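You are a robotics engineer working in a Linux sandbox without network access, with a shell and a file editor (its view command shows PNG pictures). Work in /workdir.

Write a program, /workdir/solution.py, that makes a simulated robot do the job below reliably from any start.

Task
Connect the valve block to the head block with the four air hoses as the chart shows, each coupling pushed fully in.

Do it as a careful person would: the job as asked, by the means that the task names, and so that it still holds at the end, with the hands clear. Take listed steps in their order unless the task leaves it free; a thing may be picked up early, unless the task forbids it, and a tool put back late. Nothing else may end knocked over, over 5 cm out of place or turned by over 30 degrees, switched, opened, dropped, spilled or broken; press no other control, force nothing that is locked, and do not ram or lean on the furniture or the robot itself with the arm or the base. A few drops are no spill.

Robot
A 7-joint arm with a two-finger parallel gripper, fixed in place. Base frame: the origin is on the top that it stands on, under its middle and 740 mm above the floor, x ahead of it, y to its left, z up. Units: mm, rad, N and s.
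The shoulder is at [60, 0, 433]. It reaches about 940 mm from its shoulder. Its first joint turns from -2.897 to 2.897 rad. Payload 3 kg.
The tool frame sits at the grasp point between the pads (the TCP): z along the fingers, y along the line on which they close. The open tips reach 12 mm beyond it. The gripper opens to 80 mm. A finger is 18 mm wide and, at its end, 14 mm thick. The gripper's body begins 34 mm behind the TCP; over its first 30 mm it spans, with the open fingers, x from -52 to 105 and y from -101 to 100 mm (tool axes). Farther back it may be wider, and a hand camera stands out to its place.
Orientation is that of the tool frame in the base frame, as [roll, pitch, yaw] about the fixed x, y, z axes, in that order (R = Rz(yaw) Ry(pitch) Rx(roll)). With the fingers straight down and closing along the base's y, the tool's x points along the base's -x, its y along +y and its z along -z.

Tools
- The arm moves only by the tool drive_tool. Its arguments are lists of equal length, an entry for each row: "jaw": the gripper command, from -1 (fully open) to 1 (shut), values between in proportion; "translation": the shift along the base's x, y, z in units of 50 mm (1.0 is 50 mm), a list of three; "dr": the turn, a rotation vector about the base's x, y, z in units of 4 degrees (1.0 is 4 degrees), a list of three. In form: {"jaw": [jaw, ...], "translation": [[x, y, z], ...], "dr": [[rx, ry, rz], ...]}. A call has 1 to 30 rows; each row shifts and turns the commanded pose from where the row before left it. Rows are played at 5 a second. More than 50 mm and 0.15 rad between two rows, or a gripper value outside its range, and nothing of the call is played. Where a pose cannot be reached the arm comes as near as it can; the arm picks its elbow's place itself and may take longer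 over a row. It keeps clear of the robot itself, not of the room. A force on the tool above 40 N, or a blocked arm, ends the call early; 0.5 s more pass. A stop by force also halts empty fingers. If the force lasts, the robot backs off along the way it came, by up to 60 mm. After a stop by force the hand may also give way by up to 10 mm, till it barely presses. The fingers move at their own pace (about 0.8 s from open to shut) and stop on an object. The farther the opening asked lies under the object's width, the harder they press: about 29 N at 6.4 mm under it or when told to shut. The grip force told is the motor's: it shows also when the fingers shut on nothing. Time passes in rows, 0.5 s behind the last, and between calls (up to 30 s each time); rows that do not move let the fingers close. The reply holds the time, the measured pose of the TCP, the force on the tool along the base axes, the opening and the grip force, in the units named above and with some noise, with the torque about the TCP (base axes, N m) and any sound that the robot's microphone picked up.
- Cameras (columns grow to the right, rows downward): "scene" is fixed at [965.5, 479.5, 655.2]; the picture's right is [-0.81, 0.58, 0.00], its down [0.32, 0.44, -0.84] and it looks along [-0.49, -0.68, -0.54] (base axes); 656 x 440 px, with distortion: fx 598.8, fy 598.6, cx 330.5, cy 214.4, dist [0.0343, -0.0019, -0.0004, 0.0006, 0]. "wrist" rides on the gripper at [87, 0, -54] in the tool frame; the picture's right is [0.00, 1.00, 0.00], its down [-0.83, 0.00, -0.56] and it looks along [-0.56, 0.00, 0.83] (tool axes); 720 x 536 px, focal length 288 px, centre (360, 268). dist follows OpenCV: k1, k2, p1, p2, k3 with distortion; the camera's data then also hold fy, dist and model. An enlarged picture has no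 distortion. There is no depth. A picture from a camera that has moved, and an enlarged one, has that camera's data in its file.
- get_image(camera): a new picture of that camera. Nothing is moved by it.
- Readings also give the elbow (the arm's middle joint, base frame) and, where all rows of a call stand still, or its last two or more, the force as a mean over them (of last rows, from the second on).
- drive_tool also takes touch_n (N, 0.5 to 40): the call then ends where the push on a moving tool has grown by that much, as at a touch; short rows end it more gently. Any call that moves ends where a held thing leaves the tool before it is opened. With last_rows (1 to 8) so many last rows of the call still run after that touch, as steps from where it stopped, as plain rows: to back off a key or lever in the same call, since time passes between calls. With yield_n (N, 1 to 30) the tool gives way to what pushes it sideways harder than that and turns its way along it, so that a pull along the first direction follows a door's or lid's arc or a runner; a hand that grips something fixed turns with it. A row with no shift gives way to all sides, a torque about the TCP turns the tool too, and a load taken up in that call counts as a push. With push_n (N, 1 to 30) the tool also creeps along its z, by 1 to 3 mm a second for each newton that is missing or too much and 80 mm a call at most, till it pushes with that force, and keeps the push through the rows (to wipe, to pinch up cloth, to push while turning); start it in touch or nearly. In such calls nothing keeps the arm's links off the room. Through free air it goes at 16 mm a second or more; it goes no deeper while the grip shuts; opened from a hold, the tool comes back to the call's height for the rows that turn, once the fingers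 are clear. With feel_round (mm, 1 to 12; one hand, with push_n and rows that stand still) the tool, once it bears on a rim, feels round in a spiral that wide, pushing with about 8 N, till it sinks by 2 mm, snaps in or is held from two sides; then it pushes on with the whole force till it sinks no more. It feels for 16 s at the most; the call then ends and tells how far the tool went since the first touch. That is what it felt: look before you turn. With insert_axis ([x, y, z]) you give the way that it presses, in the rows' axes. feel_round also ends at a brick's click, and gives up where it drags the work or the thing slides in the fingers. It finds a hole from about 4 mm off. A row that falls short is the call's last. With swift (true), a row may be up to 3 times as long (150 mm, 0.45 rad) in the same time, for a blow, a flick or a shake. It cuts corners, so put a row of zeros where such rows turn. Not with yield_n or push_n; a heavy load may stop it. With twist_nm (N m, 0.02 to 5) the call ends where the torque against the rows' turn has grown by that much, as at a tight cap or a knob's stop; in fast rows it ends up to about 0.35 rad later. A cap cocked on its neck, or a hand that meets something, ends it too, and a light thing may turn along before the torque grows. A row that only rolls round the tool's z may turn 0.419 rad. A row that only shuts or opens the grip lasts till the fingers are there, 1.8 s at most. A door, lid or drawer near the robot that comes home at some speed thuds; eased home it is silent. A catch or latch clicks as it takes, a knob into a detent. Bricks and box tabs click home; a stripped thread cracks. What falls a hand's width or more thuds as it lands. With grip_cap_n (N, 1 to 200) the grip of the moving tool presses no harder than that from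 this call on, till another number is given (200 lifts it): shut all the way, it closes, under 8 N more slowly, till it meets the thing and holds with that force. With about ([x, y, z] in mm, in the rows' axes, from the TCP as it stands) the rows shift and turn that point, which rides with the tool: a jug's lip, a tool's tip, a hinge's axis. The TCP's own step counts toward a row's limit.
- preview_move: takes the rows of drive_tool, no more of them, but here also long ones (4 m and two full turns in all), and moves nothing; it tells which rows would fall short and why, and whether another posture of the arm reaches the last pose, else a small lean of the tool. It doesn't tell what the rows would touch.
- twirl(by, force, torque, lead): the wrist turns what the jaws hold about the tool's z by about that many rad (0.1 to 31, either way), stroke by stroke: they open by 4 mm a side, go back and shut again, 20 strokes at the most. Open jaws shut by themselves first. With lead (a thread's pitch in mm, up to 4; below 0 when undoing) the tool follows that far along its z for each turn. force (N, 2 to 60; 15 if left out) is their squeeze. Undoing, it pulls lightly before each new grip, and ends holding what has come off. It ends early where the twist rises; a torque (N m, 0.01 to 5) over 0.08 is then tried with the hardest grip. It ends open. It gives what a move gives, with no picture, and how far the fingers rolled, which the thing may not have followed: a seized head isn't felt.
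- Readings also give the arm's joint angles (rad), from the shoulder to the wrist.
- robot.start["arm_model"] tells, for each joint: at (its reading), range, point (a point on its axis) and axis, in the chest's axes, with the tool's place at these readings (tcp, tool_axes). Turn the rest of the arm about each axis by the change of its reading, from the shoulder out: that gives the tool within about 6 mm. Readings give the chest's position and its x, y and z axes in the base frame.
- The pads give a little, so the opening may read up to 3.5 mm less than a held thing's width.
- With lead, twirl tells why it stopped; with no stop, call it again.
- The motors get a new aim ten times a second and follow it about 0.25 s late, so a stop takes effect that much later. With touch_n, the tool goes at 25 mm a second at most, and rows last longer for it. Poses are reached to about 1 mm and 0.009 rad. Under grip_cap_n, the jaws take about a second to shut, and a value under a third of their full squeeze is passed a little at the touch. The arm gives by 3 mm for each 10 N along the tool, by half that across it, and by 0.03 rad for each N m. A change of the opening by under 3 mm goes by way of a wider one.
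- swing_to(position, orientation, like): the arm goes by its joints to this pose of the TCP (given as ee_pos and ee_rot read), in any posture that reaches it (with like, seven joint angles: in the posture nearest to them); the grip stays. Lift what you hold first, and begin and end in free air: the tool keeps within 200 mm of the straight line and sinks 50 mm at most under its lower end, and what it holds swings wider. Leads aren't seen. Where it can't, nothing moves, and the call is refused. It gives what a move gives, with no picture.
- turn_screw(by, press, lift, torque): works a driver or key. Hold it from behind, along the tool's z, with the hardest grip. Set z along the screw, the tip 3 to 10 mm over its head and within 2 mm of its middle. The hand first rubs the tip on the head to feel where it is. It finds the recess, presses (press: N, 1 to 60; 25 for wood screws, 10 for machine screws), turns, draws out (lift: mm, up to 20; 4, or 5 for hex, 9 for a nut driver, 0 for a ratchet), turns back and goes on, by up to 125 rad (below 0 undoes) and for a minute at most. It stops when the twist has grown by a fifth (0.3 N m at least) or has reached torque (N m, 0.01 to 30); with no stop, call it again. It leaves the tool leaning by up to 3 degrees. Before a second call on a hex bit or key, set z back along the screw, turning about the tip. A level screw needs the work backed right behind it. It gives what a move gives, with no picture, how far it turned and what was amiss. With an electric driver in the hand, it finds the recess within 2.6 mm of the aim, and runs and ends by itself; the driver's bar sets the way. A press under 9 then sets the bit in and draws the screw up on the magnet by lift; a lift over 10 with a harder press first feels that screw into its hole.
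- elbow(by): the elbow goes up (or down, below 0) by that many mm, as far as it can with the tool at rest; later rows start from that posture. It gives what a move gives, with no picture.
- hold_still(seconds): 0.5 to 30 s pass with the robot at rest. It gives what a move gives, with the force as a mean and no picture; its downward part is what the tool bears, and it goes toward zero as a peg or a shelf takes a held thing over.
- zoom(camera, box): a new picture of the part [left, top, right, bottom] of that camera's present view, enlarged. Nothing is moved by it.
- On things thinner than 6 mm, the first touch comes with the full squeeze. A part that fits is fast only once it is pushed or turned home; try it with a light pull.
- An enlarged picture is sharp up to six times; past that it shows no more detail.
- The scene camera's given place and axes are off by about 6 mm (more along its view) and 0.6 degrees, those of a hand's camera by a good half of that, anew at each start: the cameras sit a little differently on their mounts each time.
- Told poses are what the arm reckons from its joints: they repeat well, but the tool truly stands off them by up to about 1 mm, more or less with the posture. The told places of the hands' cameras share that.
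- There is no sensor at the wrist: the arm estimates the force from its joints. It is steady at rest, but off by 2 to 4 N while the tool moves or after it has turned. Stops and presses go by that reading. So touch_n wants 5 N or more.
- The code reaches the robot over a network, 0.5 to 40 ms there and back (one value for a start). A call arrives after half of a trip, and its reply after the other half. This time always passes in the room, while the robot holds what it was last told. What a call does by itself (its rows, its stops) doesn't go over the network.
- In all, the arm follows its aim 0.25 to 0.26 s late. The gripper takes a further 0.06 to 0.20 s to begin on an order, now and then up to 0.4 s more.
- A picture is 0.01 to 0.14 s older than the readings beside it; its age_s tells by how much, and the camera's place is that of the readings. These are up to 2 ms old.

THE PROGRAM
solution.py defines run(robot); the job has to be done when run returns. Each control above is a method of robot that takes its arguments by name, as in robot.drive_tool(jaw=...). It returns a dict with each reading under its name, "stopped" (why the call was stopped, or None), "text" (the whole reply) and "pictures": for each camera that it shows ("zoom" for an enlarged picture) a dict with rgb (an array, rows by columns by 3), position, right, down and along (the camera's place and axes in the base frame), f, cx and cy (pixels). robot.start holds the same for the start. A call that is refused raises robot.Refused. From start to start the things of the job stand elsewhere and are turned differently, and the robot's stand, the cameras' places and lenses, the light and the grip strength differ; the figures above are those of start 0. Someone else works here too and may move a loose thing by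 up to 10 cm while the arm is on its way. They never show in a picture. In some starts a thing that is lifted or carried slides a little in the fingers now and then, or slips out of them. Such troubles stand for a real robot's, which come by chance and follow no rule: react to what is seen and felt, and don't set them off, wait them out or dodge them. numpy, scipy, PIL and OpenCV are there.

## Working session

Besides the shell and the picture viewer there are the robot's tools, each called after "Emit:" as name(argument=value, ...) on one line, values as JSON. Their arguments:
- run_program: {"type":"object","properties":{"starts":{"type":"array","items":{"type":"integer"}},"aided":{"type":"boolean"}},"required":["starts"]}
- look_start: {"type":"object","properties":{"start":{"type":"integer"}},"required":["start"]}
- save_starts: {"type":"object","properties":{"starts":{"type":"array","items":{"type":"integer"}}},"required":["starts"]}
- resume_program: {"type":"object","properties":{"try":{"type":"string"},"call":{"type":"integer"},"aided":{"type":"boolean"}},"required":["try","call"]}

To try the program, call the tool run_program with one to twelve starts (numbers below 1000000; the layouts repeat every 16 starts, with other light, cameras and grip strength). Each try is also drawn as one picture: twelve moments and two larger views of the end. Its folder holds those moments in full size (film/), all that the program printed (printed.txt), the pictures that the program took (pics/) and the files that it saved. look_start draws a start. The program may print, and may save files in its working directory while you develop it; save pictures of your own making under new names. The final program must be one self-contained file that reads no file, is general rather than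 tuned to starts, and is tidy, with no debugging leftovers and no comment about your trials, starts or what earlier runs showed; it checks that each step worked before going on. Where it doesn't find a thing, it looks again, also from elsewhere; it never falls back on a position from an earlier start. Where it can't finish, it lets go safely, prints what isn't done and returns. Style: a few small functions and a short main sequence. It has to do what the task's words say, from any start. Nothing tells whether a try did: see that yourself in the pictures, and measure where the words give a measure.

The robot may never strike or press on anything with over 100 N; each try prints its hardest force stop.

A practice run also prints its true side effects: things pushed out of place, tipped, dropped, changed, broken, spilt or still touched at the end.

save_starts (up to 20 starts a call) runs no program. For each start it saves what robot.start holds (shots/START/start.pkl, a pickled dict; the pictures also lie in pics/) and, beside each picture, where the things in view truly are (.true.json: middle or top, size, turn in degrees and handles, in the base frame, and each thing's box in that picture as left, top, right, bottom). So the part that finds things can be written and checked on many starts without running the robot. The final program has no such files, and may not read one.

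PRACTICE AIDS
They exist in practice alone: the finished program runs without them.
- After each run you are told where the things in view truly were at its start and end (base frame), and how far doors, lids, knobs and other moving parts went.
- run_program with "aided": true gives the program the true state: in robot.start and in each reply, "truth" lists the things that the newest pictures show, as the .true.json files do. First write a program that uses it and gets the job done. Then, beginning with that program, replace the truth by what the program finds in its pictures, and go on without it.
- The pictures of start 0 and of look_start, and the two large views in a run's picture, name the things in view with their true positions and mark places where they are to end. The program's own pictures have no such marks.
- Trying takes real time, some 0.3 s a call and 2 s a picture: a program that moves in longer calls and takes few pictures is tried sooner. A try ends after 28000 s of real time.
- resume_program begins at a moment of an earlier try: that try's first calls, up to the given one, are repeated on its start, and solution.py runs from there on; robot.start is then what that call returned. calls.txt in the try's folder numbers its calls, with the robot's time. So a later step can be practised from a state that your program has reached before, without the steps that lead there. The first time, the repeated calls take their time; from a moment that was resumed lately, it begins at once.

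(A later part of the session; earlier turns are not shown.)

```bash
cd /workdir; cat > lib0.py <<'EOF'
import numpy as np, pickle, cv2
from scipy.spatial.transform import Rotation as Rot

def down(yaw, pitch=0.0):
    """tool x along heading yaw, fingers down"""
    c, s = np.cos(yaw), np.sin(yaw)
    R = np.array([[c, s, 0], [s, -c, 0], [0, 0, -1.0]])
    return R @ Rot.from_euler('y', pitch).as_matrix()

class Arm:
    def __init__(self, robot):
        self.r = robot; self.last = robot.start; self.jaw = -1.0; self.n = 0
    @property
    def pos(self): return np.array(self.last['ee_pos'], float)
    @property
    def rot(self): return Rot.from_euler('xyz', self.last['ee_rot']).as_matrix()
    def move(self, p=None, R=None, jaw=None, step=40, turn=0.14, still=0, show=True, **kw):
        p = self.pos if p is None else np.array(p, float)
        R = self.rot if R is None else R
        if jaw is not None: self.jaw = jaw
        d = p - self.pos; w = Rot.from_matrix(R @ self.rot.T).as_rotvec()
        n = int(max(1, np.ceil(np.linalg.norm(d) / step), np.ceil(np.linalg.norm(w) / turn)))
        rows = [(d / n / 50, np.degrees(w) / n / 4)] * n + [(np.zeros(3), np.zeros(3))] * still
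        for i in range(0, len(rows), 30):
            c = rows[i:i + 30]
            self.last = self.r.drive_tool(jaw=[self.jaw] * len(c), translation=[a.tolist() for a, b in c], dr=[b.tolist() for a, b in c], **kw)
            if self.last['stopped']: break
        if show: self.show(p)
        return self.last
    def show(self, p=None):
        l = self.last
        print('t', l['time'], 'want', None if p is None else np.round(p, 1), 'got', l['ee_pos'], l['ee_rot'], 'F', l['force'], 'T', l['wrist_torque'], 'w', l['grip_width'], l['grip_force'], l['stopped'], 'q', l['joint angles'])
    def snap(self, cam='wrist', box=None):
        r = self.r.get_image(camera=cam) if box is None else self.r.zoom(camera=cam, box=box)
        pickle.dump(r, open(f'snap{self.n:02d}.pkl', 'wb')); self.n += 1
        return r
EOF
cat lib0.py > solution.py; cat >> solution.py <<'EOF'

def run(robot):
    a = Arm(robot)
    print(robot.start.get('truth'))
    r = a.move([450, -100, 300], down(np.pi/2))
    print(r.keys(), r['text'], r['pictures'].keys())
    r = a.snap(); print(r.keys(), r['text']); print(r.get('truth'))
    a.move([450, -130, 330], down(np.pi/2, 0.4)); a.snap()
    r = a.snap('scene', [260, 250, 410, 360]); print(r['text'], {k: v for k, v in r['pictures']['zoom'].items() if k != 'rgb'}, r['pictures']['zoom']['rgb'].shape)
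    a.move([570, -60, 100], down(np.pi/2)); a.snap()
    a.move([340, -60, 100], down(np.pi/2)); a.snap()
    a.move([340, -20, 100], down(np.pi/2))
    a.move([340, -20, 40], down(np.pi/2)); a.snap()
    a.snap('scene', [380, 150, 600, 310])
    a.move([340, -20, 100], down(np.pi/2))
    a.move([736, -179, 100], down(0.03)); a.snap()
    a.move([736, -179, 40], down(0.03), jaw=0); a.snap()
    r = a.snap('wrist', [270, 200, 450, 380]); print(r['text'], {k: v for k, v in r['pictures']['zoom'].items() if k != 'rgb'}, r['pictures']['zoom']['rgb'].shape)
    a.snap('scene', [100, 200, 320, 360])
    a.move([736, -179, 14], down(0.03), step=10, touch_n=8); a.snap()
    a.move(jaw=1, still=3); a.snap()
    a.move([736, -179, 100], down(0.03)); r = a.snap(); print(r['truth'])
    a.snap('wrist', [270, 280, 450, 460])
    a.snap('scene', [100, 180, 280, 320])
EOF
```

```text
(no output)
```

Emit:
run_program(starts=[0], aided=true)

```text
start 0: the program ran to its end; ended at 20 s after 28 calls; force stops 0; side effects: none; picture: runs/003_start0/film.png
truly, at the start (base frame, mm): red hose middle [468.0, -189.0, 4.0]; red coupling middle [736.0, -179.0, 8.0], turned 92.0 degrees; red coupling middle [199.0, -196.0, 8.0], turned 92.0 degrees; blue hose middle [540.0, -284.0, 4.0]; blue coupling middle [774.0, -296.0, 8.0], turned 87.0 degrees; blue coupling middle [307.0, -269.0, 8.0], turned 87.0 degrees; yellow hose middle [435.0, -147.0, 4.0]; yellow coupling middle [684.0, -139.0, 8.0], turned 92.0 degrees; yellow coupling middle [186.0, -155.0, 8.0], turned 92.0 degrees; green hose middle [418.0, -231.0, 4.0]; green coupling middle [632.0, -229.0, 8.0], turned 90.0 degrees; green coupling middle [204.0, -229.0, 8.0], turned 90.0 degrees
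truly, at the end (base frame, mm): red hose middle [468.0, -189.0, 4.0]; red coupling middle [736.0, -179.0, 8.0], turned 92.0 degrees; red coupling middle [199.0, -196.0, 8.0], turned 92.0 degrees; blue hose middle [540.0, -284.0, 4.0]; blue coupling middle [774.0, -296.0, 8.0], turned 87.0 degrees; blue coupling middle [307.0, -269.0, 8.0], turned 87.0 degrees; yellow hose middle [435.0, -147.0, 4.0]; yellow coupling middle [684.0, -139.0, 8.0], turned 92.0 degrees; yellow coupling middle [186.0, -155.0, 8.0], turned 92.0 degrees; green hose middle [418.0, -231.0, 4.0]; green coupling middle [632.0, -229.0, 8.0], turned 90.0 degrees; green coupling middle [204.0, -229.0, 8.0], turned 90.0 degrees; hose chart middle [377.0, -429.0, 133.0], turned -174.0 degrees
   14.] got [702.5, -165.6, 97.7] [-3.138, -0.002, 0.164] F [0.5, 0.7, -0.6] T [-0.21, 0.0, -0.06] w 40.0 0.1 None q [0.688, 1.553, -1.278, 1.592, 1.562, 1.279, 2.075]
t 18.8 want [ 702.5 -165.6   97.7] got [702.5, -165.6, 97.7] [-3.138, -0.002, 0.164] F [0.3, 0.5, -0.7] T [-0.16, -0.05, -0.05] w 0.0 22.8 None q [0.688, 1.553, -1.278, 1.592, 1.562, 1.279, 2.075]
t 19.5 want [ 736. -179.  100.] got [702.5, -165.6, 97.7] [-3.138, -0.002, 0.164] F [0.0, 0.3, -0.5] T [-0.1, -0.06, -0.07] w 0.0 23.2 None q [0.688, 1.553, -1.278, 1.592, 1.562, 1.279, 2.075]
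[{'name': 'red hose', 'centre': [468.0, -189.0, 4.0], 'corners': [[223.0, -196.0, 8.0], [223.0, -196.0, 8.0], [712.0, -179.0, 8.0], [712.0, -179.0, 8.0]], 'top_z': 8.0}, {'name': 'red coupling', 'centre': [736.0, -179.0, 8.0], 'size': [16.0, 16.0, 52.0], 'yaw': 92.0, 'tilt': 90, 'foot_top_z': [0.0, 16.0]}, {'name': 'red coupling', 'centre': [199.0, -196.0, 8.0], 'size': [16.0, 16.0, 52.0], 'yaw': 92.0, 'tilt': 90, 'foot_top_z': [0.0, 16.0]}, {'name': 'blue hose', 'centre': [540.0, -284.0, 4.0], 'corners': [[331.0, -271.0, 8.0], [750.0, -295.0, 8.0], [750.0, -295.0, 8.0], [331.0, -271.0, 8.0]], 'top_z': 8.0}, {'name': 'blue coupling', 'centre': [774.0, -296.0, 8.0], 'size': [16.0, 16.0, 52.0], 'yaw': 87.0, 'tilt': 90, 'foot_top_z': [0.0, 16.0]}, {'name': 'blue coupling', 'centre': [307.0, -269.0, 8.0], 'size': [16.0, 16.0, 52.0], 'yaw': 87.0, 'tilt': 90, 'foot_top_z': [0.0, 16.0]}, {'name': 'yellow hose', 'centre': [435.0, -147.0, 4.0], 'corners': [[210.0, -154.0, 8.0], [210.0, -154.0, 8.0], [660.0, -140.0, 8.0], [660.0, -140.0, 8.0]], 'top_z': 8.0}, {'name': 'yellow coupling', 'centre': [684.0, -139.0, 8.0], 'size': [16.0, 16.0, 52.0], 'yaw': 92.0, 'tilt': 90, 'foot_top_z': [0.0, 16.0]}, {'name': 'yellow coupling', 'centre': [186.0, -155.0, 8.0], 'size': [16.0, 16.0, 52.0], 'yaw': 92.0, 'tilt': 90, 'foot_top_z': [0.0, 16.0]}, {'name': 'green hose', 'centre': [418.0, -231.0, 4.0], 'corners': [[228.0, -229.0, 8.0], [228.0, -229.0, 8.0], [608.0, -229.0, 8.0], [608.0, -229.0, 8.0]], 'top_z': 8.0}, {'name': 'green coupling', 'centre': [632.0, -229.0, 8.0], 'size': [16.0, 16.0, 52.0], 'yaw': 90.0, 'tilt': 90, 'foot_top_z': [0.0, 16.0]}, {'name': 'green coupling', 'centre': [204.0, -229.0, 8.0], 'size': [16.0, 16.0, 52.0], 'yaw': 90.0, 'tilt': 90, 'foot_top_z': [0.0, 16.0]}, {'name':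 'hose chart', 'centre': [377.0, -429.0, 133.0], 'size': [420.0, 193.0, 265.0], 'yaw': -174.0, 'tilt': 0, 'foot_top_z': [0.0, 265.0]}]
```

```bash
cd /workdir; ls -R runs/003_start0 | tr '\n' ' '; cut -c1-330 runs/003_start0/printed.txt; head -c 1200 runs/003_start0/calls.txt
```

```text
runs/003_start0: calls.txt film film.png pics printed.txt snap00.pkl snap01.pkl snap02.pkl snap03.pkl snap04.pkl snap05.pkl snap06.pkl snap07.pkl snap08.pkl snap09.pkl snap10.pkl snap11.pkl snap12.pkl snap13.pkl snap14.pkl snap15.pkl solution.py  runs/003_start0/film: 00_0s.png 01_0s.png 02_6s.png 03_6s.png 04_6s.png 05_14s.png 06_14s.png 07_19s.png 08_19s.png 09_19s.png 10_20s.png 11_20s.png  runs/003_start0/pics: 000_scene.json 000_scene.png 000_wrist.json 000_wrist.png 002_wrist.json 002_wrist.png 004_wrist.json 004_wrist.png 005_zoom.json 005_zoom.png 008_wrist.json 008_wrist.png 010_wrist.json 010_wrist.png 013_wrist.json 013_wrist.png 014_zoom.json 014_zoom.png 018_wrist.json 018_wrist.png 020_wrist.json 020_wrist.png 021_zoom.json 021_zoom.png 022_zoom.json 022_zoom.png 024_wrist.json 024_wrist.png 026_wrist.json 026_wrist.png 029_wrist.json 029_wrist.png 030_zoom.json 030_zoom.png 031_zoom.json 031_zoom.png [{'name': 'red hose', 'centre': [468.0, -189.0, 4.0], 'corners': [[223.0, -196.0, 8.0], [223.0, -196.0, 8.0], [712.0, -179.0, 8.0], [712.0, -179.0, 8.0]], 'top_z': 8.0}, {'name': 'red coupling', 'centre': [736.0, -179.0, 8.0], 'size': [16.0, 16.0, 52.0], 'yaw': 92.0, 'tilt': 90, 'foot_top_z': [0.0, 16.0]}, {'name': 'red coupling
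t 2.9 want [ 450. -100.  300.] got [449.4, -99.6, 300.6] [3.141, -0.007, 1.573] F [-1.4, -2.1, -2.3] T [0.19, -0.23, 0.14] w 80.0 0.0 None q [-0.037, -0.22, -0.227, 2.693, -0.07, 0.668, 1.367]
dict_keys(['stopped', 'text', 'time', 'ee_pos', 'ee_rot', 'force', 'wrist_torque', 'grip_width', 'grip_force', 'joint angles', 'elbow', "joints allow a turn about the tool's z of", 'chest position', 'chest axes', 'truth', 'pictures']) time: 2.9
ee_pos: [449.4, -99.6, 300.6]
ee_rot: [3.141, -0.007, 1.573]
force: [-1.4, -2.1, -2.3]
wrist_torque: [0.19, -0.23, 0.14]
grip_width: 80.0
grip_force: 0.0
joint angles: [-0.037, -0.22, -0.227, 2.693, -0.07, 0.668, 1.367]
elbow: [69.1, -18.9, 758.9]
joints allow a turn about the tool's z of: [0.698, -5.76]
chest position: [-0.1, 0.1, 433.0]
chest axes: [[1.0, 0.0, 0.0], [0.0, 1.0, 0.0], [0.0, 0.0, 1.0]] dict_keys([])
dict_keys(['stopped', 'text', 'taken', 'truth', 'pictures']) taken
[{'name': 'red hose', 'centre': [468.0, -189.0, 4.0], 'corners': [[223.0, -196.0, 8.0], [223.0, -196.0, 8.0], [712.0, -179.0, 8.0], [712.0, -179.0, 8.0]], 'top_z': 8.0}, {'name': 'red coupling', 'centre': [736.0, -179.0, 8.0], 'size': [16.0, 16.0, 52.0], 'yaw': 92.0, 'tilt': 90, 'foot_top_z': [0.0, 16.0]}, {'name': 'red coupling
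t 4.0 want [ 450. -130.  330.] got [451.1, -129.5, 330.1] [-3.138, -0.393, 1.569] F [-3.2, -2.1, 0.0] T [0.23, -0.32, -0.07] w 80.0 0.1 None q [-0.005, -0.176, -0.44, 2.525, 0.34, 0.976, 0.922]
4.04 times; it has an f, cx and cy of its own {'position': array([965.5, 479.5, 655.2]), 'right': array([-0.811,  0.585,  0.   ]), 'down': array([ 0.3171,  0.4397, -0.8403]), 'along': array([-0.4916, -0.6815, -0.5422]), 'f': 2420.1, 'cx': 309.8, 'cy': -143.8, 'age_s': 0.126} (444, 656, 3)
t 6.0 want [570. -60. 100.] got [569.4, -60.3, 99.4] [3.142, -0.002, 1.566] F [0.5, -2.2, -1.0] T [0.17, -0.14, 0.16] w 80.0 0.1 None q [0.239, 0.609, -0.283, 2.265, 0.527, 0.328, 1.077]
t 7.7 want [340. -60. 100.] got [340.3, -60.3, 101.1] [3.135, 0.007, 1.576] F [-0.9, -0.4, -0.8] T [0.1, -0.27, 0.05] w 80.0 0.1 None q [-0.4, 0.394, 0.37, 2.915, 0.773, -0.211, 0.745]
t 8.6 want [340. -20. 100.] got [340.5, -20.0, 98.8] [-3.135, -0.001, 1.574] F [-0.8, -1.2, -0.5] T [0.08, -0.2, 0.28] w 80.0 0.1 None q [-0.278, 0.403, 0.398, 2.908, 0.846, -0.202, 0.824]
t 9.5 want [340. -20.  40.] got [339.9, -20.6, 40.7] [3.138, -0.004, 1.564] F [-2.1, -0.1, 0.5] T [-0.03, -0.28, 0.07] w 80.0 0.0 None q [-0.417, 0.719, 0.44, 2.812, 0.71, -0.438, 0.838]
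t 10.5 want [340. -20. 100.] got [340.4, -19.5, 99.4] [-3.14, -0.002, 1.574] F [-0.9, -1.7, -0.8] T [0.08, -0.27, 0.0] w 80.0 0.0 None q [-0.304, 0.407, 0.421, 2.911, 0.845, -0.215, 0.822]
t 14.3 want [ 736. -179.  100.] got [701.0, -165.7, 99.6] [-3.138, -0.002, 0.166] F [-1.3, -3.1, -2.6] T [0.29, -0.34, 0.22] w 80.0 0.0 None q [0.7, 1.574, -1.302, 1.6, 1.587, 1.304, 2.072]
t 16.3 want [ 736. -179.   40.] got [702.8, -165.7, 98.7] [-3.138, -0.002, 0.164] F [-1.5, -1.6, -1.7] T [0.11, -0.36, 0.16] w 40.0 0.0 None q [0.688, 1.552, -1.279, 1.593, 1.56, 1.281, 2.075]
2.98 times; it has an f, cx and cy of its own {'position': array([ 788.4, -151.1,  152.2]), 'right': array([ 0.1636, -0.9865, -0.0022]), 'down': array([-0.8164, -0.1366,  0.561 ]), 'along': array([-0.5537, -0.09  , -0.8278]), 'f': 859.0, 'cx': 360.0, 'cy': 202.5, 'age_s': 0.114} (536, 720, 3)
t 17.1 want [ 736. -179.   14.] got [702.5, -165.6, 97.7] [-3.138, -0.002, 0.164] F [0.5, 0.7, -0.6] T [-0.21, 0.0, -0.06] w 40.0 0.1 None q [0.688, 1.553, -1.278, 1.592, 1.562, 1.279, 2.075]
t 18.8 want [ 702.5 -165.6   97.7] got [702.5, -165.6, 97.7] [-3.138, -0.002, 0.164] F [0.3, 0.5, -0.7] T [-0.16, -0.05, -0.05] w 0.0 22.8 None q [0.688, 1.553, -1.278, 1.592, 1.562, 1.279, 2.075]
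t 19.5 want [ 736. -179.  100.] got [702.5, -165.6, 97.7] [-3.138, -0.002, 0.164] F [0.0, 0.3, -0.5] T [-0.1, -0.06, -0.07] w 0.0 23.2 None q [0.688, 1.553, -1.278, 1.592, 1.562, 1.279, 2.075]
[{'name': 'red hose', 'centre': [468.0, -189.0, 4.0], 'corners': [[223.0, -196.0, 8.0], [223.0, -196.0, 8.0], [712.0, -179.0, 8.0], [712.0, -179.0, 8.0]], 'top_z': 8.0}, {'name': 'red coupling', 'centre': [736.0, -179.0, 8.0], 'size': [16.0, 16.0, 52.0], 'yaw': 92.0, 'tilt': 90, 'foot_top_z': [0.0, 16.0]}, {'name': 'red coupling
1 2.9 s drive_tool
2 2.9 s get_image
3 4.0 s drive_tool
4 4.0 s get_image
5 4.1 s zoom
6 6.0 s drive_tool
7 6.0 s get_image
8 7.7 s drive_tool
9 7.7 s get_image
10 8.6 s drive_tool
11 9.5 s drive_tool
12 9.5 s get_image
13 9.6 s zoom
14 10.5 s drive_tool
15 14.3 s drive_tool
16 14.3 s get_image
17 16.3 s drive_tool
18 16.3 s get_image
19 16.3 s zoom
20 16.4 s zoom
21 17.1 s drive_tool
22 17.1 s get_image
23 18.8 s drive_tool
24 18.8 s get_image
25 19.5 s drive_tool
26 19.5 s get_image
27 19.5 s zoom
28 19.5 s zoom
```

View /workdir/runs/003_start0/film.png

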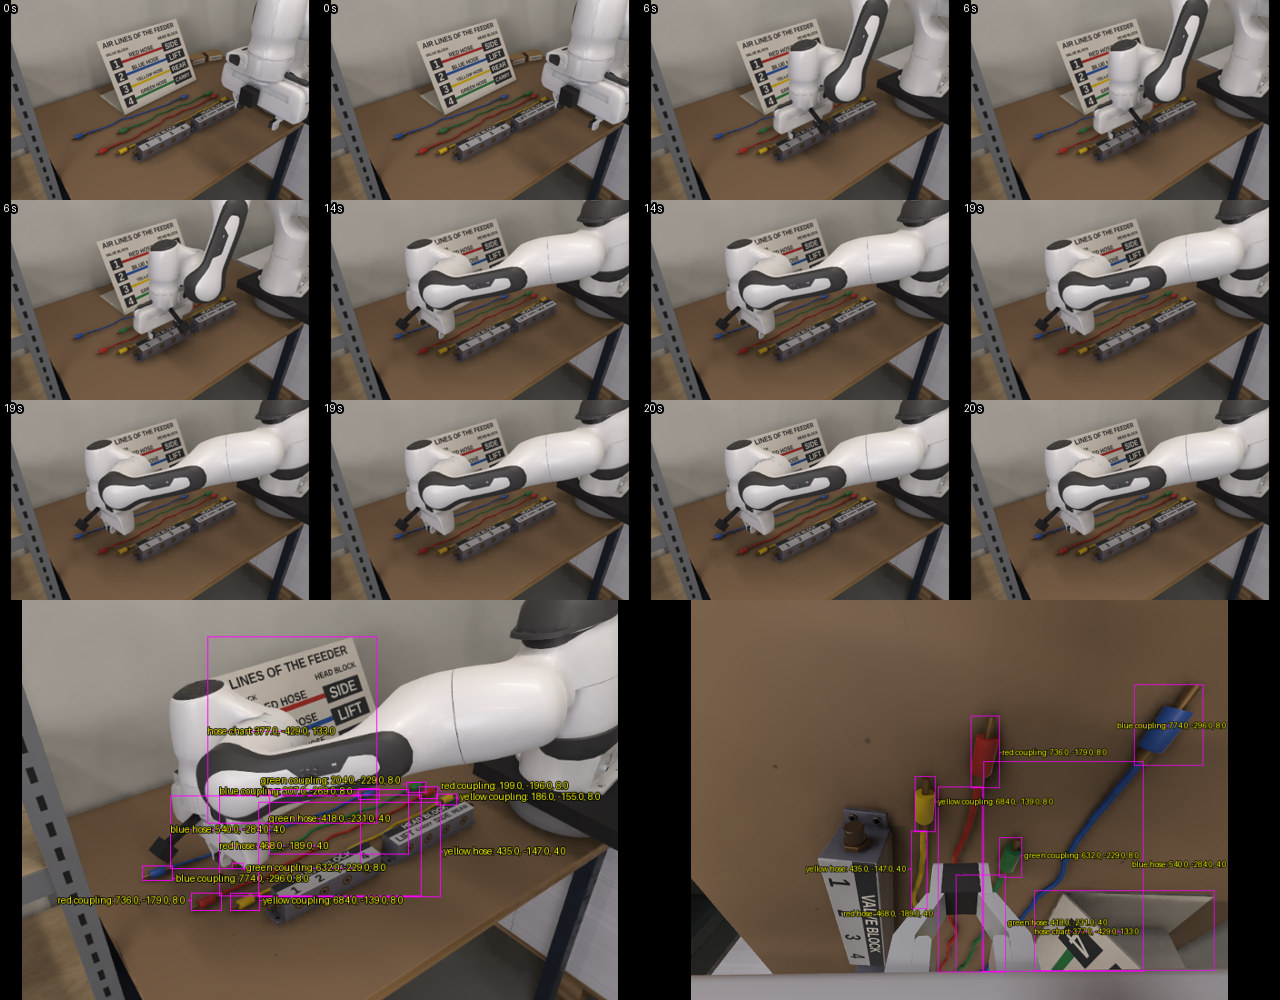

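```bash
cd /workdir; cat > mont.py <<'EOF'
import sys, numpy as np
from PIL import Image
def mont(files, out, cols=2, w=None):
    ims=[Image.open(f).convert('RGB') if isinstance(f,str) else Image.fromarray(f) for f in files]
    if w: ims=[i.resize((w,int(i.height*w/i.width)),Image.LANCZOS) for i in ims]
    W=max(i.width for i in ims);H=max(i.height for i in ims)
    rows=(len(ims)+cols-1)//cols
    m=Image.new('RGB',(W*cols,H*rows))
    for k,i in enumerate(ims): m.paste(i,((k%cols)*W,(k//cols)*H))
    m.save(out)
if __name__=='__main__':
    mont(sys.argv[3:],'v/m.png',int(sys.argv[1]),int(sys.argv[2]) or None)
EOF
cd runs/003_start0/pics; cd /workdir; P=runs/003_start0/pics; python3 mont.py 2 0 $P/002_wrist.png $P/004_wrist.png $P/005_zoom.png $P/008_wrist.png $P/013_wrist.png $P/021_zoom.png
```

```text
(no output)
```

View /workdir/v/m.png

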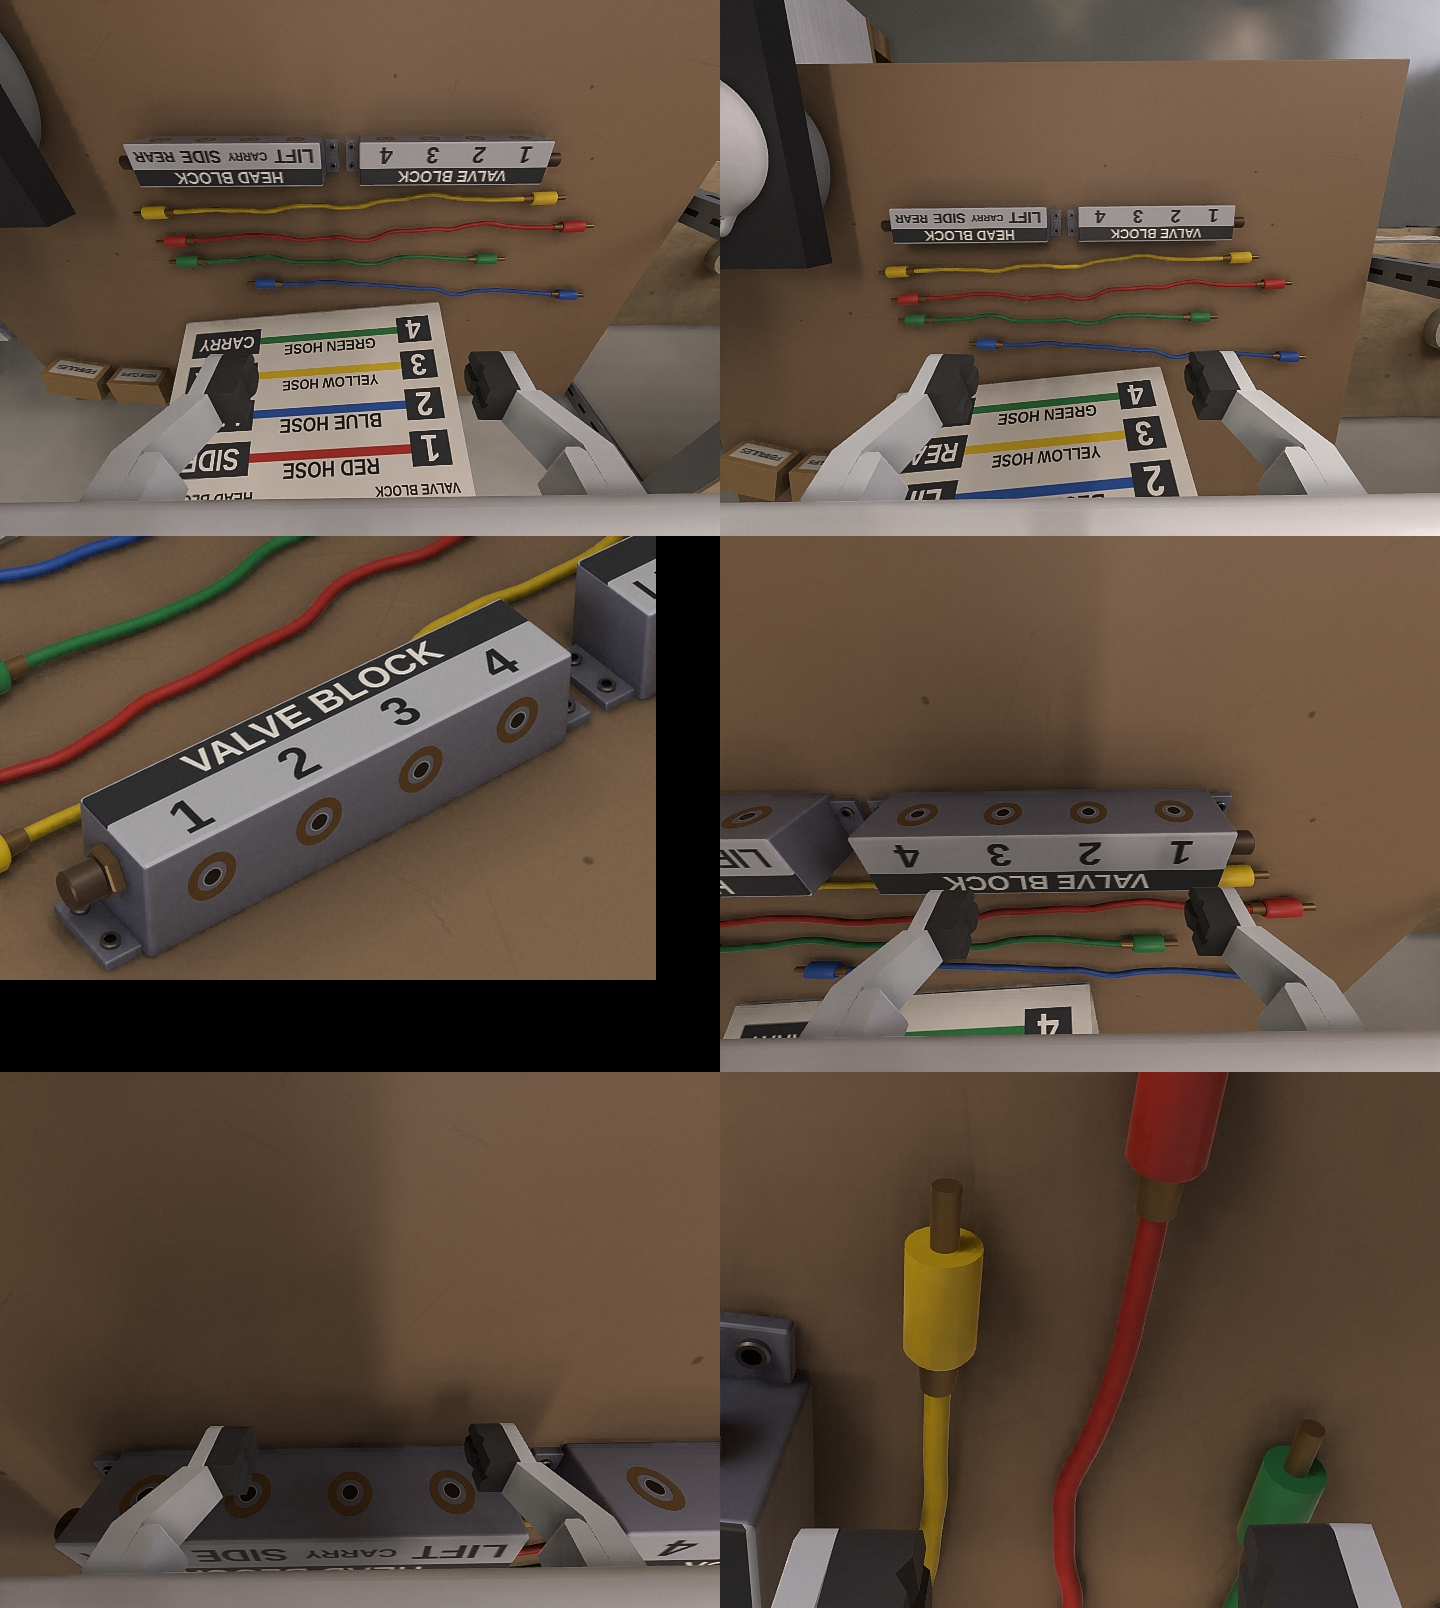

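```bash
cd /workdir; cat > geo.py <<'EOF'
import numpy as np, json, cv2
from PIL import Image
def load(path):
    d=json.load(open(path+'.json')); d={k:(np.array(v) if isinstance(v,list) else v) for k,v in d.items()}
    d['rgb']=np.array(Image.open(path+'.png').convert('RGB')); return d
def ray(p,u,v):
    d=p['along']+p['right']*(u-p['cx'])/p['f']+p['down']*(v-p['cy'])/p.get('fy',p['f']); return d/np.linalg.norm(d)
def tri(obs):
    A=np.zeros((3,3));b=np.zeros(3)
    for p,u,v in obs:
        d=ray(p,u,v);M=np.eye(3)-np.outer(d,d);A+=M;b+=M@p['position']
    x=np.linalg.solve(A,b)
    return x.round(1),[round(np.linalg.norm(np.cross(x-p['position'],ray(p,u,v))),2) for p,u,v in obs]
def atz(p,u,v,z):
    d=ray(p,u,v);return (p['position']+d*(z-p['position'][2])/d[2]).round(1)
EOF
python3 -c "
from geo import *
P='runs/003_start0/pics/'
a,b,c,d,e,z,z2=[load(P+n) for n in ['002_wrist','004_wrist','008_wrist','010_wrist','013_wrist','005_zoom','021_zoom']]
print('valve top corners')
print(tri([(a,360,143),(b,358,207),(c,129,302),(z,570,654)]))
print(tri([(a,555,141),(b,514,205),(c,517,297),(z,145,868)]))
print(tri([(a,360,184),(b,358,242),(c,158,358),(z,502,599)]))
print(tri([(a,541,183),(b,511,240),(z,81,799)]))
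for u,v,U,V in [(197,278,517,720),(282,277,421,769),(368,276,319,821),(454,275,212,876)]: print(tri([(c,u,v),(z,U,V)]))
print('head',[atz(b,u,v,44) for u,v in [(170,209),(327,207),(172,243),(328,242)]])
print('coupling',[atz(z2,u,v,8) for u,v in [(227,113),(224,175),(220,285),(217,320),(184,175),(263,175),(212,113),(242,113),(204,350),(230,350)]])
print('table',[atz(b,u,v,0) for u,v in [(689,59),(100,64),(622,400)]])
"
P=runs/003_start0/pics; python3 mont.py 2 0 $P/010_wrist.png $P/014_zoom.png $P/022_zoom.png $P/030_zoom.png
```

```text
valve top corners
(array([456.4, -56.9, -58.7]), [np.float64(32.45), np.float64(14.07), np.float64(87.42), np.float64(121.71)])
(array([701.1, -63.7, -64.7]), [np.float64(24.69), np.float64(2.18), np.float64(71.07), np.float64(94.4)])
(array([ 460.4, -101.6,  -47.5]), [np.float64(38.86), np.float64(24.48), np.float64(84.05), np.float64(134.08)])
(array([ 719.5, -110.7, -125.7]), [np.float64(54.29), np.float64(20.19), np.float64(74.22)])
(array([1180.1,  681.9, 1037.2]), [np.float64(17.19), np.float64(17.19)])
(array([637.7, 104. , 136.7]), [np.float64(91.8), np.float64(91.8)])
(array([ 599. ,  -61. , -115.3]), [np.float64(88.12), np.float64(88.12)])
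(array([664. , -51.6, -97.4]), [np.float64(82.88), np.float64(82.88)])
head [array([212.5, -69.9,  44. ]), array([409.5, -67.9,  44. ]), array([ 209.2, -112.7,   44. ]), array([ 409.7, -111.8,   44. ])]
coupling [array([ 708. , -138.6,    8. ]), array([ 694. , -139.1,    8. ]), array([ 665.6, -140.4,    8. ]), array([ 655.4, -140.4,    8. ]), array([ 692.7, -131.2,    8. ]), array([ 695.3, -146.7,    8. ]), array([ 707.5, -135.8,    8. ]), array([ 708.5, -141.4,    8. ]), array([ 645.7, -138.1,    8. ]), array([ 646.7, -144. ,    8. ])]
table [array([867.8, 114.7,   0. ]), array([119.2, 111.5,   0. ]), array([ 871.9, -372.8,    0. ])]
```

View /workdir/v/m.png

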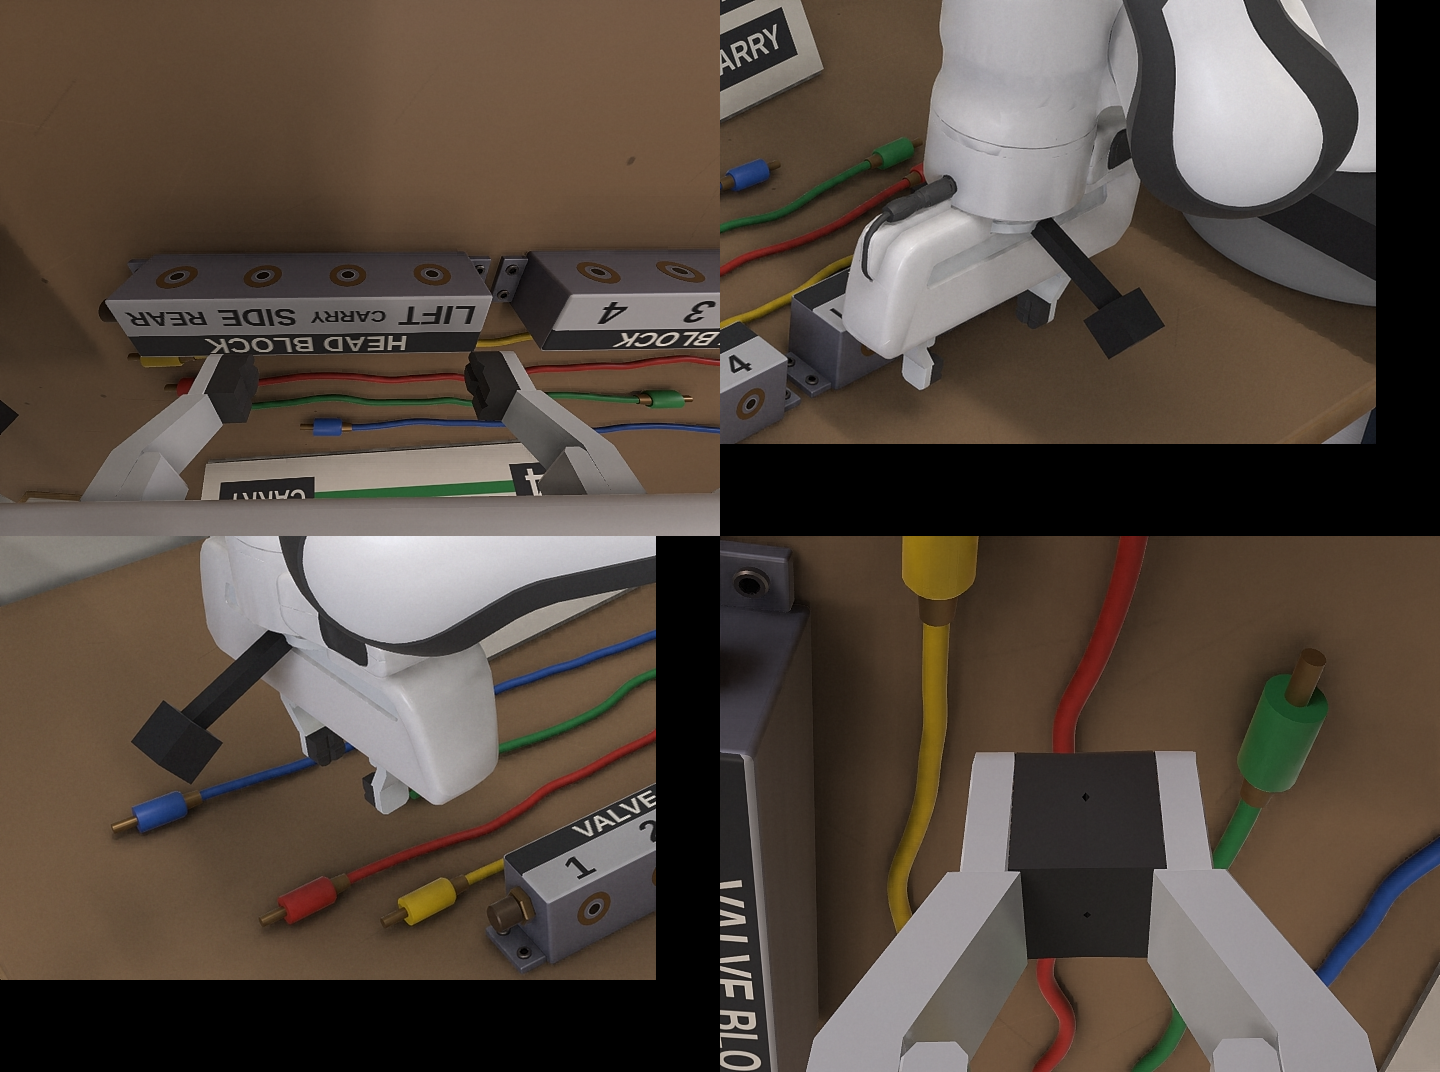

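```bash
cd /workdir; python3 -c "
from geo import *
P='runs/003_start0/pics/'
a,b,c,d,e,z,z2=[load(P+n) for n in ['002_wrist','004_wrist','008_wrist','010_wrist','013_wrist','005_zoom','021_zoom']]
print('valve top corners')
print(tri([(a,360,143),(b,358,207),(c,129,302),(d,571,293)]))
print(tri([(a,555,141),(b,514,205),(c,517,297)]))
print(tri([(a,360,184),(b,358,242),(c,158,358),(d,540,350)]))
for u,v,U,V in [(197,278,517,720),(282,277,421,769),(368,276,319,821),(454,275,212,876)]: print(tri([(c,u,v),(z,U,V-536)]))
print(tri([(c,197,278),(d,598,272),(e,656,415)]),tri([(c,282,277),(d,680,271)]),tri([(c,28,281),(d,431,274),(e,452,418)]))
print(tri([(d,347,275),(e,350,420)]),tri([(d,262,276),(e,247,422)]))
print('head',tri([(a,124,144),(b,170,209),(d,106,301)]),tri([(a,324,142),(b,327,207),(d,492,295)]))
print('plate',tri([(a,75,213),(b,112,263)]),tri([(a,43,227),(b,94,267)]))
"
cat > kin.py <<'EOF'
import numpy as np, pickle
from scipy.spatial.transform import Rotation as Rot
from scipy.optimize import least_squares
m=pickle.load(open('/workdir/shots/0/start.pkl','rb'))['arm_model']
AT=np.array(m['at']);PT=np.array(m['point'])+[0,0,433];AX=np.array(m['axis']);AX/=np.linalg.norm(AX,axis=1)[:,None];RG=np.array(m['range'])
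def fk(q):
    R=np.eye(3);t=np.zeros(3);pts=[];ax=[]
    for i in range(7):
        p=R@PT[i]+t;a=R@AX[i];pts.append(p);ax.append(a)
        Q=Rot.from_rotvec(a*(q[i]-AT[i])).as_matrix()
        R=Q@R;t=Q@(t-p)+p
    return R@(np.array(m['tcp'])+[0,0,433])+t,R@np.array(m['tool_axes']).T,np.array(pts),np.array(ax)
def ik(p,R,q0=None,w3=0.5):
    if q0 is None:
        b=np.arctan2(p[1],p[0]-60);psi=(np.arctan2(R[1,0],R[0,0])-b-0.785)%(2*np.pi)+0.785
        q0=np.clip([b,0.5,0,2.4,0,0.2,np.pi-psi],RG[:,0]+.01,RG[:,1]-.01)
    def f(q):
        x,Q,_,_=fk(q);return np.r_[x-p,200*Rot.from_matrix(Q@R.T).as_rotvec(),w3*q[2]]
    s=least_squares(f,q0,bounds=(RG[:,0],RG[:,1]),max_nfev=60)
    return s.x,np.linalg.norm(s.fun[:6])
EOF
python3 -c "
from kin import *
from lib0 import down
print(fk([0.688, 1.553, -1.278, 1.592, 1.562, 1.279, 2.075])[0], fk([-0.417, 0.719, 0.44, 2.812, 0.71, -0.438, 0.838])[0])
for z in (13,30,100):
  for r in (150,190,220,250,280,320,700,750,775,800):
    out=[]
    for tilt in (-20,-10,0,10,20):
        R=Rot.from_euler('y',-tilt,degrees=True).as_matrix()@down(np.pi)
        q,e=ik(np.array([60+r,0,z]),R); out.append(f'{e:5.1f} q4={q[3]:.2f} q6={q[5]:.2f}')
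    print(z,r,' | '.join(out))
"
```

```text
valve top corners
(array([449.6, -69.3,  39.6]), [np.float64(1.67), np.float64(1.91), np.float64(1.3), np.float64(1.61)])
(array([646.2, -66.9,  41.5]), [np.float64(1.7), np.float64(2.03), np.float64(1.92)])
(array([ 449.1, -112.3,   40.7]), [np.float64(0.65), np.float64(0.99), np.float64(0.74), np.float64(1.1)])
(array([507.1, -32.4,  69.4]), [np.float64(4.13), np.float64(4.13)])
(array([535.9, -45.7,  52.3]), [np.float64(0.11), np.float64(0.11)])
(array([573.7, -57.1,  37.4]), [np.float64(0.75), np.float64(0.75)])
(array([618.5, -61.2,  31.6]), [np.float64(0.99), np.float64(0.99)])
(array([477.8, -67.7,  21.4]), [np.float64(0.78), np.float64(1.04), np.float64(1.07)]) (array([525.2, -68.3,  20.1]), [np.float64(0.69), np.float64(0.69)]) (array([382.3, -68.8,  21.9]), [np.float64(0.9), np.float64(1.0), np.float64(1.11)])
(array([334.5, -68.9,  22. ]), [np.float64(0.7), np.float64(0.7)]) (array([286.3, -69.4,  22.4]), [np.float64(0.29), np.float64(0.29)])
head (array([211.5, -70.8,  42.4]), [np.float64(1.03), np.float64(0.84), np.float64(0.68)]) (array([410.5, -69.3,  38.7]), [np.float64(2.51), np.float64(2.13), np.float64(0.81)])
plate (array([ 153.1, -133.1,   73.5]), [np.float64(0.17), np.float64(0.17)]) (array([ 174.1, -126.3,  123.3]), [np.float64(3.4), np.float64(3.4)])
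[ 703.02329052 -165.16265938   97.86039213] [339.41368788 -20.545962    40.64008678]
13 150   0.0 q4=2.72 q6=0.14 |   0.0 q4=2.68 q6=0.20 |   0.0 q4=2.78 q6=0.46 |   0.0 q4=2.86 q6=0.70 |  28.0 q4=2.91 q6=0.83
13 190   0.0 q4=2.71 q6=0.20 |   0.0 q4=2.63 q6=0.14 |   0.0 q4=2.69 q6=0.36 |   0.0 q4=2.78 q6=0.60 |  13.7 q4=2.86 q6=0.84
13 220   0.0 q4=2.70 q6=0.18 |   0.0 q4=2.58 q6=0.06 |   0.0 q4=2.62 q6=0.28 |   0.0 q4=2.71 q6=0.53 |   3.5 q4=2.82 q6=0.85
13 250   0.0 q4=2.66 q6=0.22 |   0.0 q4=2.58 q6=0.05 |   0.0 q4=2.54 q6=0.19 |   0.0 q4=2.64 q6=0.47 |   0.0 q4=2.72 q6=0.68
13 280   0.0 q4=2.63 q6=0.23 |   0.0 q4=2.58 q6=0.05 |   0.0 q4=2.46 q6=0.10 |   0.0 q4=2.57 q6=0.40 |   0.0 q4=2.65 q6=0.63
13 320   0.0 q4=2.56 q6=0.26 |   0.0 q4=2.56 q6=0.07 |   0.0 q4=2.38 q6=-0.00 |   5.1 q4=2.75 q6=-0.58 |  37.7 q4=2.74 q6=-0.58
13 700   0.0 q4=0.68 q6=1.33 |   0.0 q4=1.14 q6=0.93 |   0.0 q4=1.37 q6=0.62 |   0.0 q4=1.52 q6=0.33 |   0.0 q4=1.62 q6=0.05
13 750  30.4 q4=0.47 q6=1.33 |   5.8 q4=0.47 q6=1.23 |   0.0 q4=0.99 q6=0.81 |   0.0 q4=1.23 q6=0.49 |   0.0 q4=1.36 q6=0.20
13 775  47.4 q4=0.47 q6=1.27 |  23.2 q4=0.47 q6=1.17 |   0.0 q4=0.52 q6=1.04 |   0.0 q4=1.02 q6=0.59 |   0.0 q4=1.20 q6=0.29
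13 800  64.6 q4=0.47 q6=1.22 |  40.9 q4=0.47 q6=1.11 |  18.2 q4=0.47 q6=1.00 |   0.0 q4=0.67 q6=0.76 |   0.0 q4=0.99 q6=0.40
30 150   0.0 q4=2.79 q6=0.23 |   0.0 q4=2.72 q6=0.18 |   0.0 q4=2.81 q6=0.43 |   0.0 q4=2.89 q6=0.64 |  24.9 q4=2.95 q6=0.81
30 190   0.0 q4=2.78 q6=0.14 |   0.0 q4=2.67 q6=0.12 |   0.0 q4=2.72 q6=0.32 |   0.0 q4=2.81 q6=0.56 |  10.3 q4=2.90 q6=0.83
30 220   0.0 q4=2.73 q6=0.28 |   0.0 q4=2.68 q6=0.17 |   0.0 q4=2.65 q6=0.24 |   0.0 q4=2.75 q6=0.50 |   0.0 q4=2.87 q6=0.86
30 250   0.0 q4=2.69 q6=0.29 |   0.0 q4=2.65 q6=0.13 |   0.0 q4=2.57 q6=0.15 |   0.0 q4=2.68 q6=0.43 |   0.0 q4=2.76 q6=0.66
30 280   0.0 q4=2.65 q6=0.28 |   0.0 q4=2.64 q6=0.06 |   0.0 q4=2.49 q6=0.06 |   0.0 q4=2.60 q6=0.36 |   0.0 q4=2.69 q6=0.60
30 320   0.0 q4=2.58 q6=0.30 |   0.0 q4=2.60 q6=0.11 |   0.0 q4=2.44 q6=-0.00 |   0.0 q4=2.49 q6=0.26 |  34.6 q4=2.79 q6=-0.58
30 700   0.0 q4=0.78 q6=1.31 |   0.0 q4=1.18 q6=0.94 |   0.0 q4=1.40 q6=0.63 |   0.0 q4=1.56 q6=0.34 |   0.0 q4=1.66 q6=0.06
30 750  27.4 q4=0.47 q6=1.36 |   2.5 q4=0.47 q6=1.27 |   0.0 q4=1.04 q6=0.81 |   0.0 q4=1.27 q6=0.49 |   0.0 q4=1.40 q6=0.21
30 775  44.3 q4=0.47 q6=1.30 |  19.9 q4=0.47 q6=1.21 |   0.0 q4=0.71 q6=0.97 |   0.0 q4=1.08 q6=0.59 |   0.0 q4=1.25 q6=0.29
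30 800  61.5 q4=0.47 q6=1.25 |  37.5 q4=0.47 q6=1.15 |  14.4 q4=0.47 q6=1.03 |   0.0 q4=0.78 q6=0.73 |   0.0 q4=1.05 q6=0.39
100 150   0.0 q4=3.01 q6=0.60 |   0.0 q4=2.96 q6=0.10 |   0.0 q4=2.94 q6=0.21 |   0.1 q4=3.04 q6=0.43 |  20.9 q4=3.04 q6=0.52
100 190   0.0 q4=2.92 q6=0.71 |   0.0 q4=2.96 q6=0.36 |   0.0 q4=2.84 q6=0.11 |   0.0 q4=2.94 q6=0.36 |   0.0 q4=3.03 q6=0.57
100 220   0.0 q4=2.89 q6=0.46 |   0.0 q4=2.91 q6=0.35 |   0.0 q4=2.81 q6=0.09 |   0.0 q4=2.87 q6=0.31 |   0.0 q4=2.96 q6=0.53
100 250   0.0 q4=2.82 q6=0.48 |   0.0 q4=2.86 q6=0.31 |   0.0 q4=2.76 q6=0.05 |   0.0 q4=2.79 q6=0.24 |   0.0 q4=2.88 q6=0.49
100 280   0.0 q4=2.76 q6=0.47 |   0.0 q4=2.82 q6=0.26 |   0.0 q4=2.76 q6=0.17 |   0.0 q4=2.70 q6=0.18 |   0.0 q4=2.80 q6=0.44
100 320   0.0 q4=2.68 q6=0.45 |   0.0 q4=2.74 q6=0.27 |   0.0 q4=2.73 q6=0.02 |   0.0 q4=2.59 q6=0.08 |   0.0 q4=2.69 q6=0.37
100 700   0.0 q4=0.98 q6=1.32 |   0.0 q4=1.30 q6=0.99 |   0.0 q4=1.51 q6=0.69 |   0.0 q4=1.67 q6=0.40 |   0.0 q4=1.78 q6=0.13
100 750  17.9 q4=0.47 q6=1.49 |   0.0 q4=0.82 q6=1.21 |   0.0 q4=1.19 q6=0.85 |   0.0 q4=1.40 q6=0.54 |   0.0 q4=1.54 q6=0.25
100 775  34.7 q4=0.47 q6=1.43 |   9.5 q4=0.47 q6=1.34 |   0.0 q4=0.95 q6=0.96 |   0.0 q4=1.23 q6=0.62 |   0.0 q4=1.40 q6=0.33
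100 800  51.8 q4=0.47 q6=1.37 |  26.9 q4=0.47 q6=1.28 |   2.6 q4=0.47 q6=1.17 |   0.0 q4=1.02 q6=0.73 |   0.0 q4=1.23 q6=0.41
```

```bash
cd /workdir; cat lib0.py > solution.py; cat >> solution.py <<'EOF'

def run(robot):
    a = Arm(robot)
    D = np.radians
    def tr(r, col): print([ (t['centre'], t['yaw'], t['tilt']) for t in r['truth'] if t['name'] == col + ' coupling'])
    a.move([600, -100, 200], down(D(270)))
    a.move([731, -179, 60], down(D(362)), jaw=-0.1, still=2)
    for i in range(3): a.move(a.pos, still=1)
    for i in range(3): a.move(a.pos + [0.5, 0, 0], still=1)
    a.move([731, -179, 60], down(D(362)), still=1)
    a.snap()
    a.snap('wrist', [240, 330, 360, 420])
    r = a.move([731, -179, 8], down(D(362)), step=10, touch_n=8); print(r['text'])
    a.move(a.pos + [0, 0, 1.5], still=2)
    a.snap()
    r = a.move(jaw=1); print(r['text'])
    a.snap('wrist', [280, 310, 440, 430])
    a.move(a.pos + [0, 0, 80], still=2)
    tr(a.snap('wrist', [280, 310, 440, 430]), 'red')
    a.move([621.8, -20, 90], down(D(270)), step=25, still=2)
    a.snap('scene')
    a.move([621.8, -30, 27], down(D(270)), step=25, still=3)
    tr(a.snap('wrist', [280, 310, 440, 430]), 'red')
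    a.snap('scene', [260, 290, 370, 365])
    for i in range(9):
        r = a.move(a.pos + [0, -3, 0], step=1.5, still=3)
        if 'sound' in r['text'] or 'click' in r['text']: print(r['text'])
        if i in (2, 5): a.snap('scene', [260, 290, 370, 365])
        if r['force'][1] > 30: break
    tr(a.snap('scene', [260, 290, 370, 365]), 'red')
    a.snap()
    for i in range(4):
        r = a.move(a.pos + [0, 1.5, 0], step=1.5, still=3)
        if r['force'][1] < -6: break
    a.move(jaw=0.2)
    a.move(a.pos + [0, 0, 80], still=2)
    tr(a.snap('scene', [260, 290, 370, 365]), 'red')
    a.snap('scene')
    a.move([238, -30, 120], down(D(270)))
    r = a.move([238, -30, 27], down(D(270))); print(r['text'])
    a.snap('scene')
    r = robot.preview_move(jaw=[0, 0], translation=[[0, 0, 2], [-3, -2, -2]], dr=[[0, 0, 0], [0, 0, -20]]); print({k: v for k, v in r.items() if k != 'truth'})
    r = robot.preview_move(jaw=[0], translation=[[0, 0, 2]], dr=[[0, 0, 0]]); print({k: v for k, v in r.items() if k != 'truth'})
EOF
```

```text
(no output)
```

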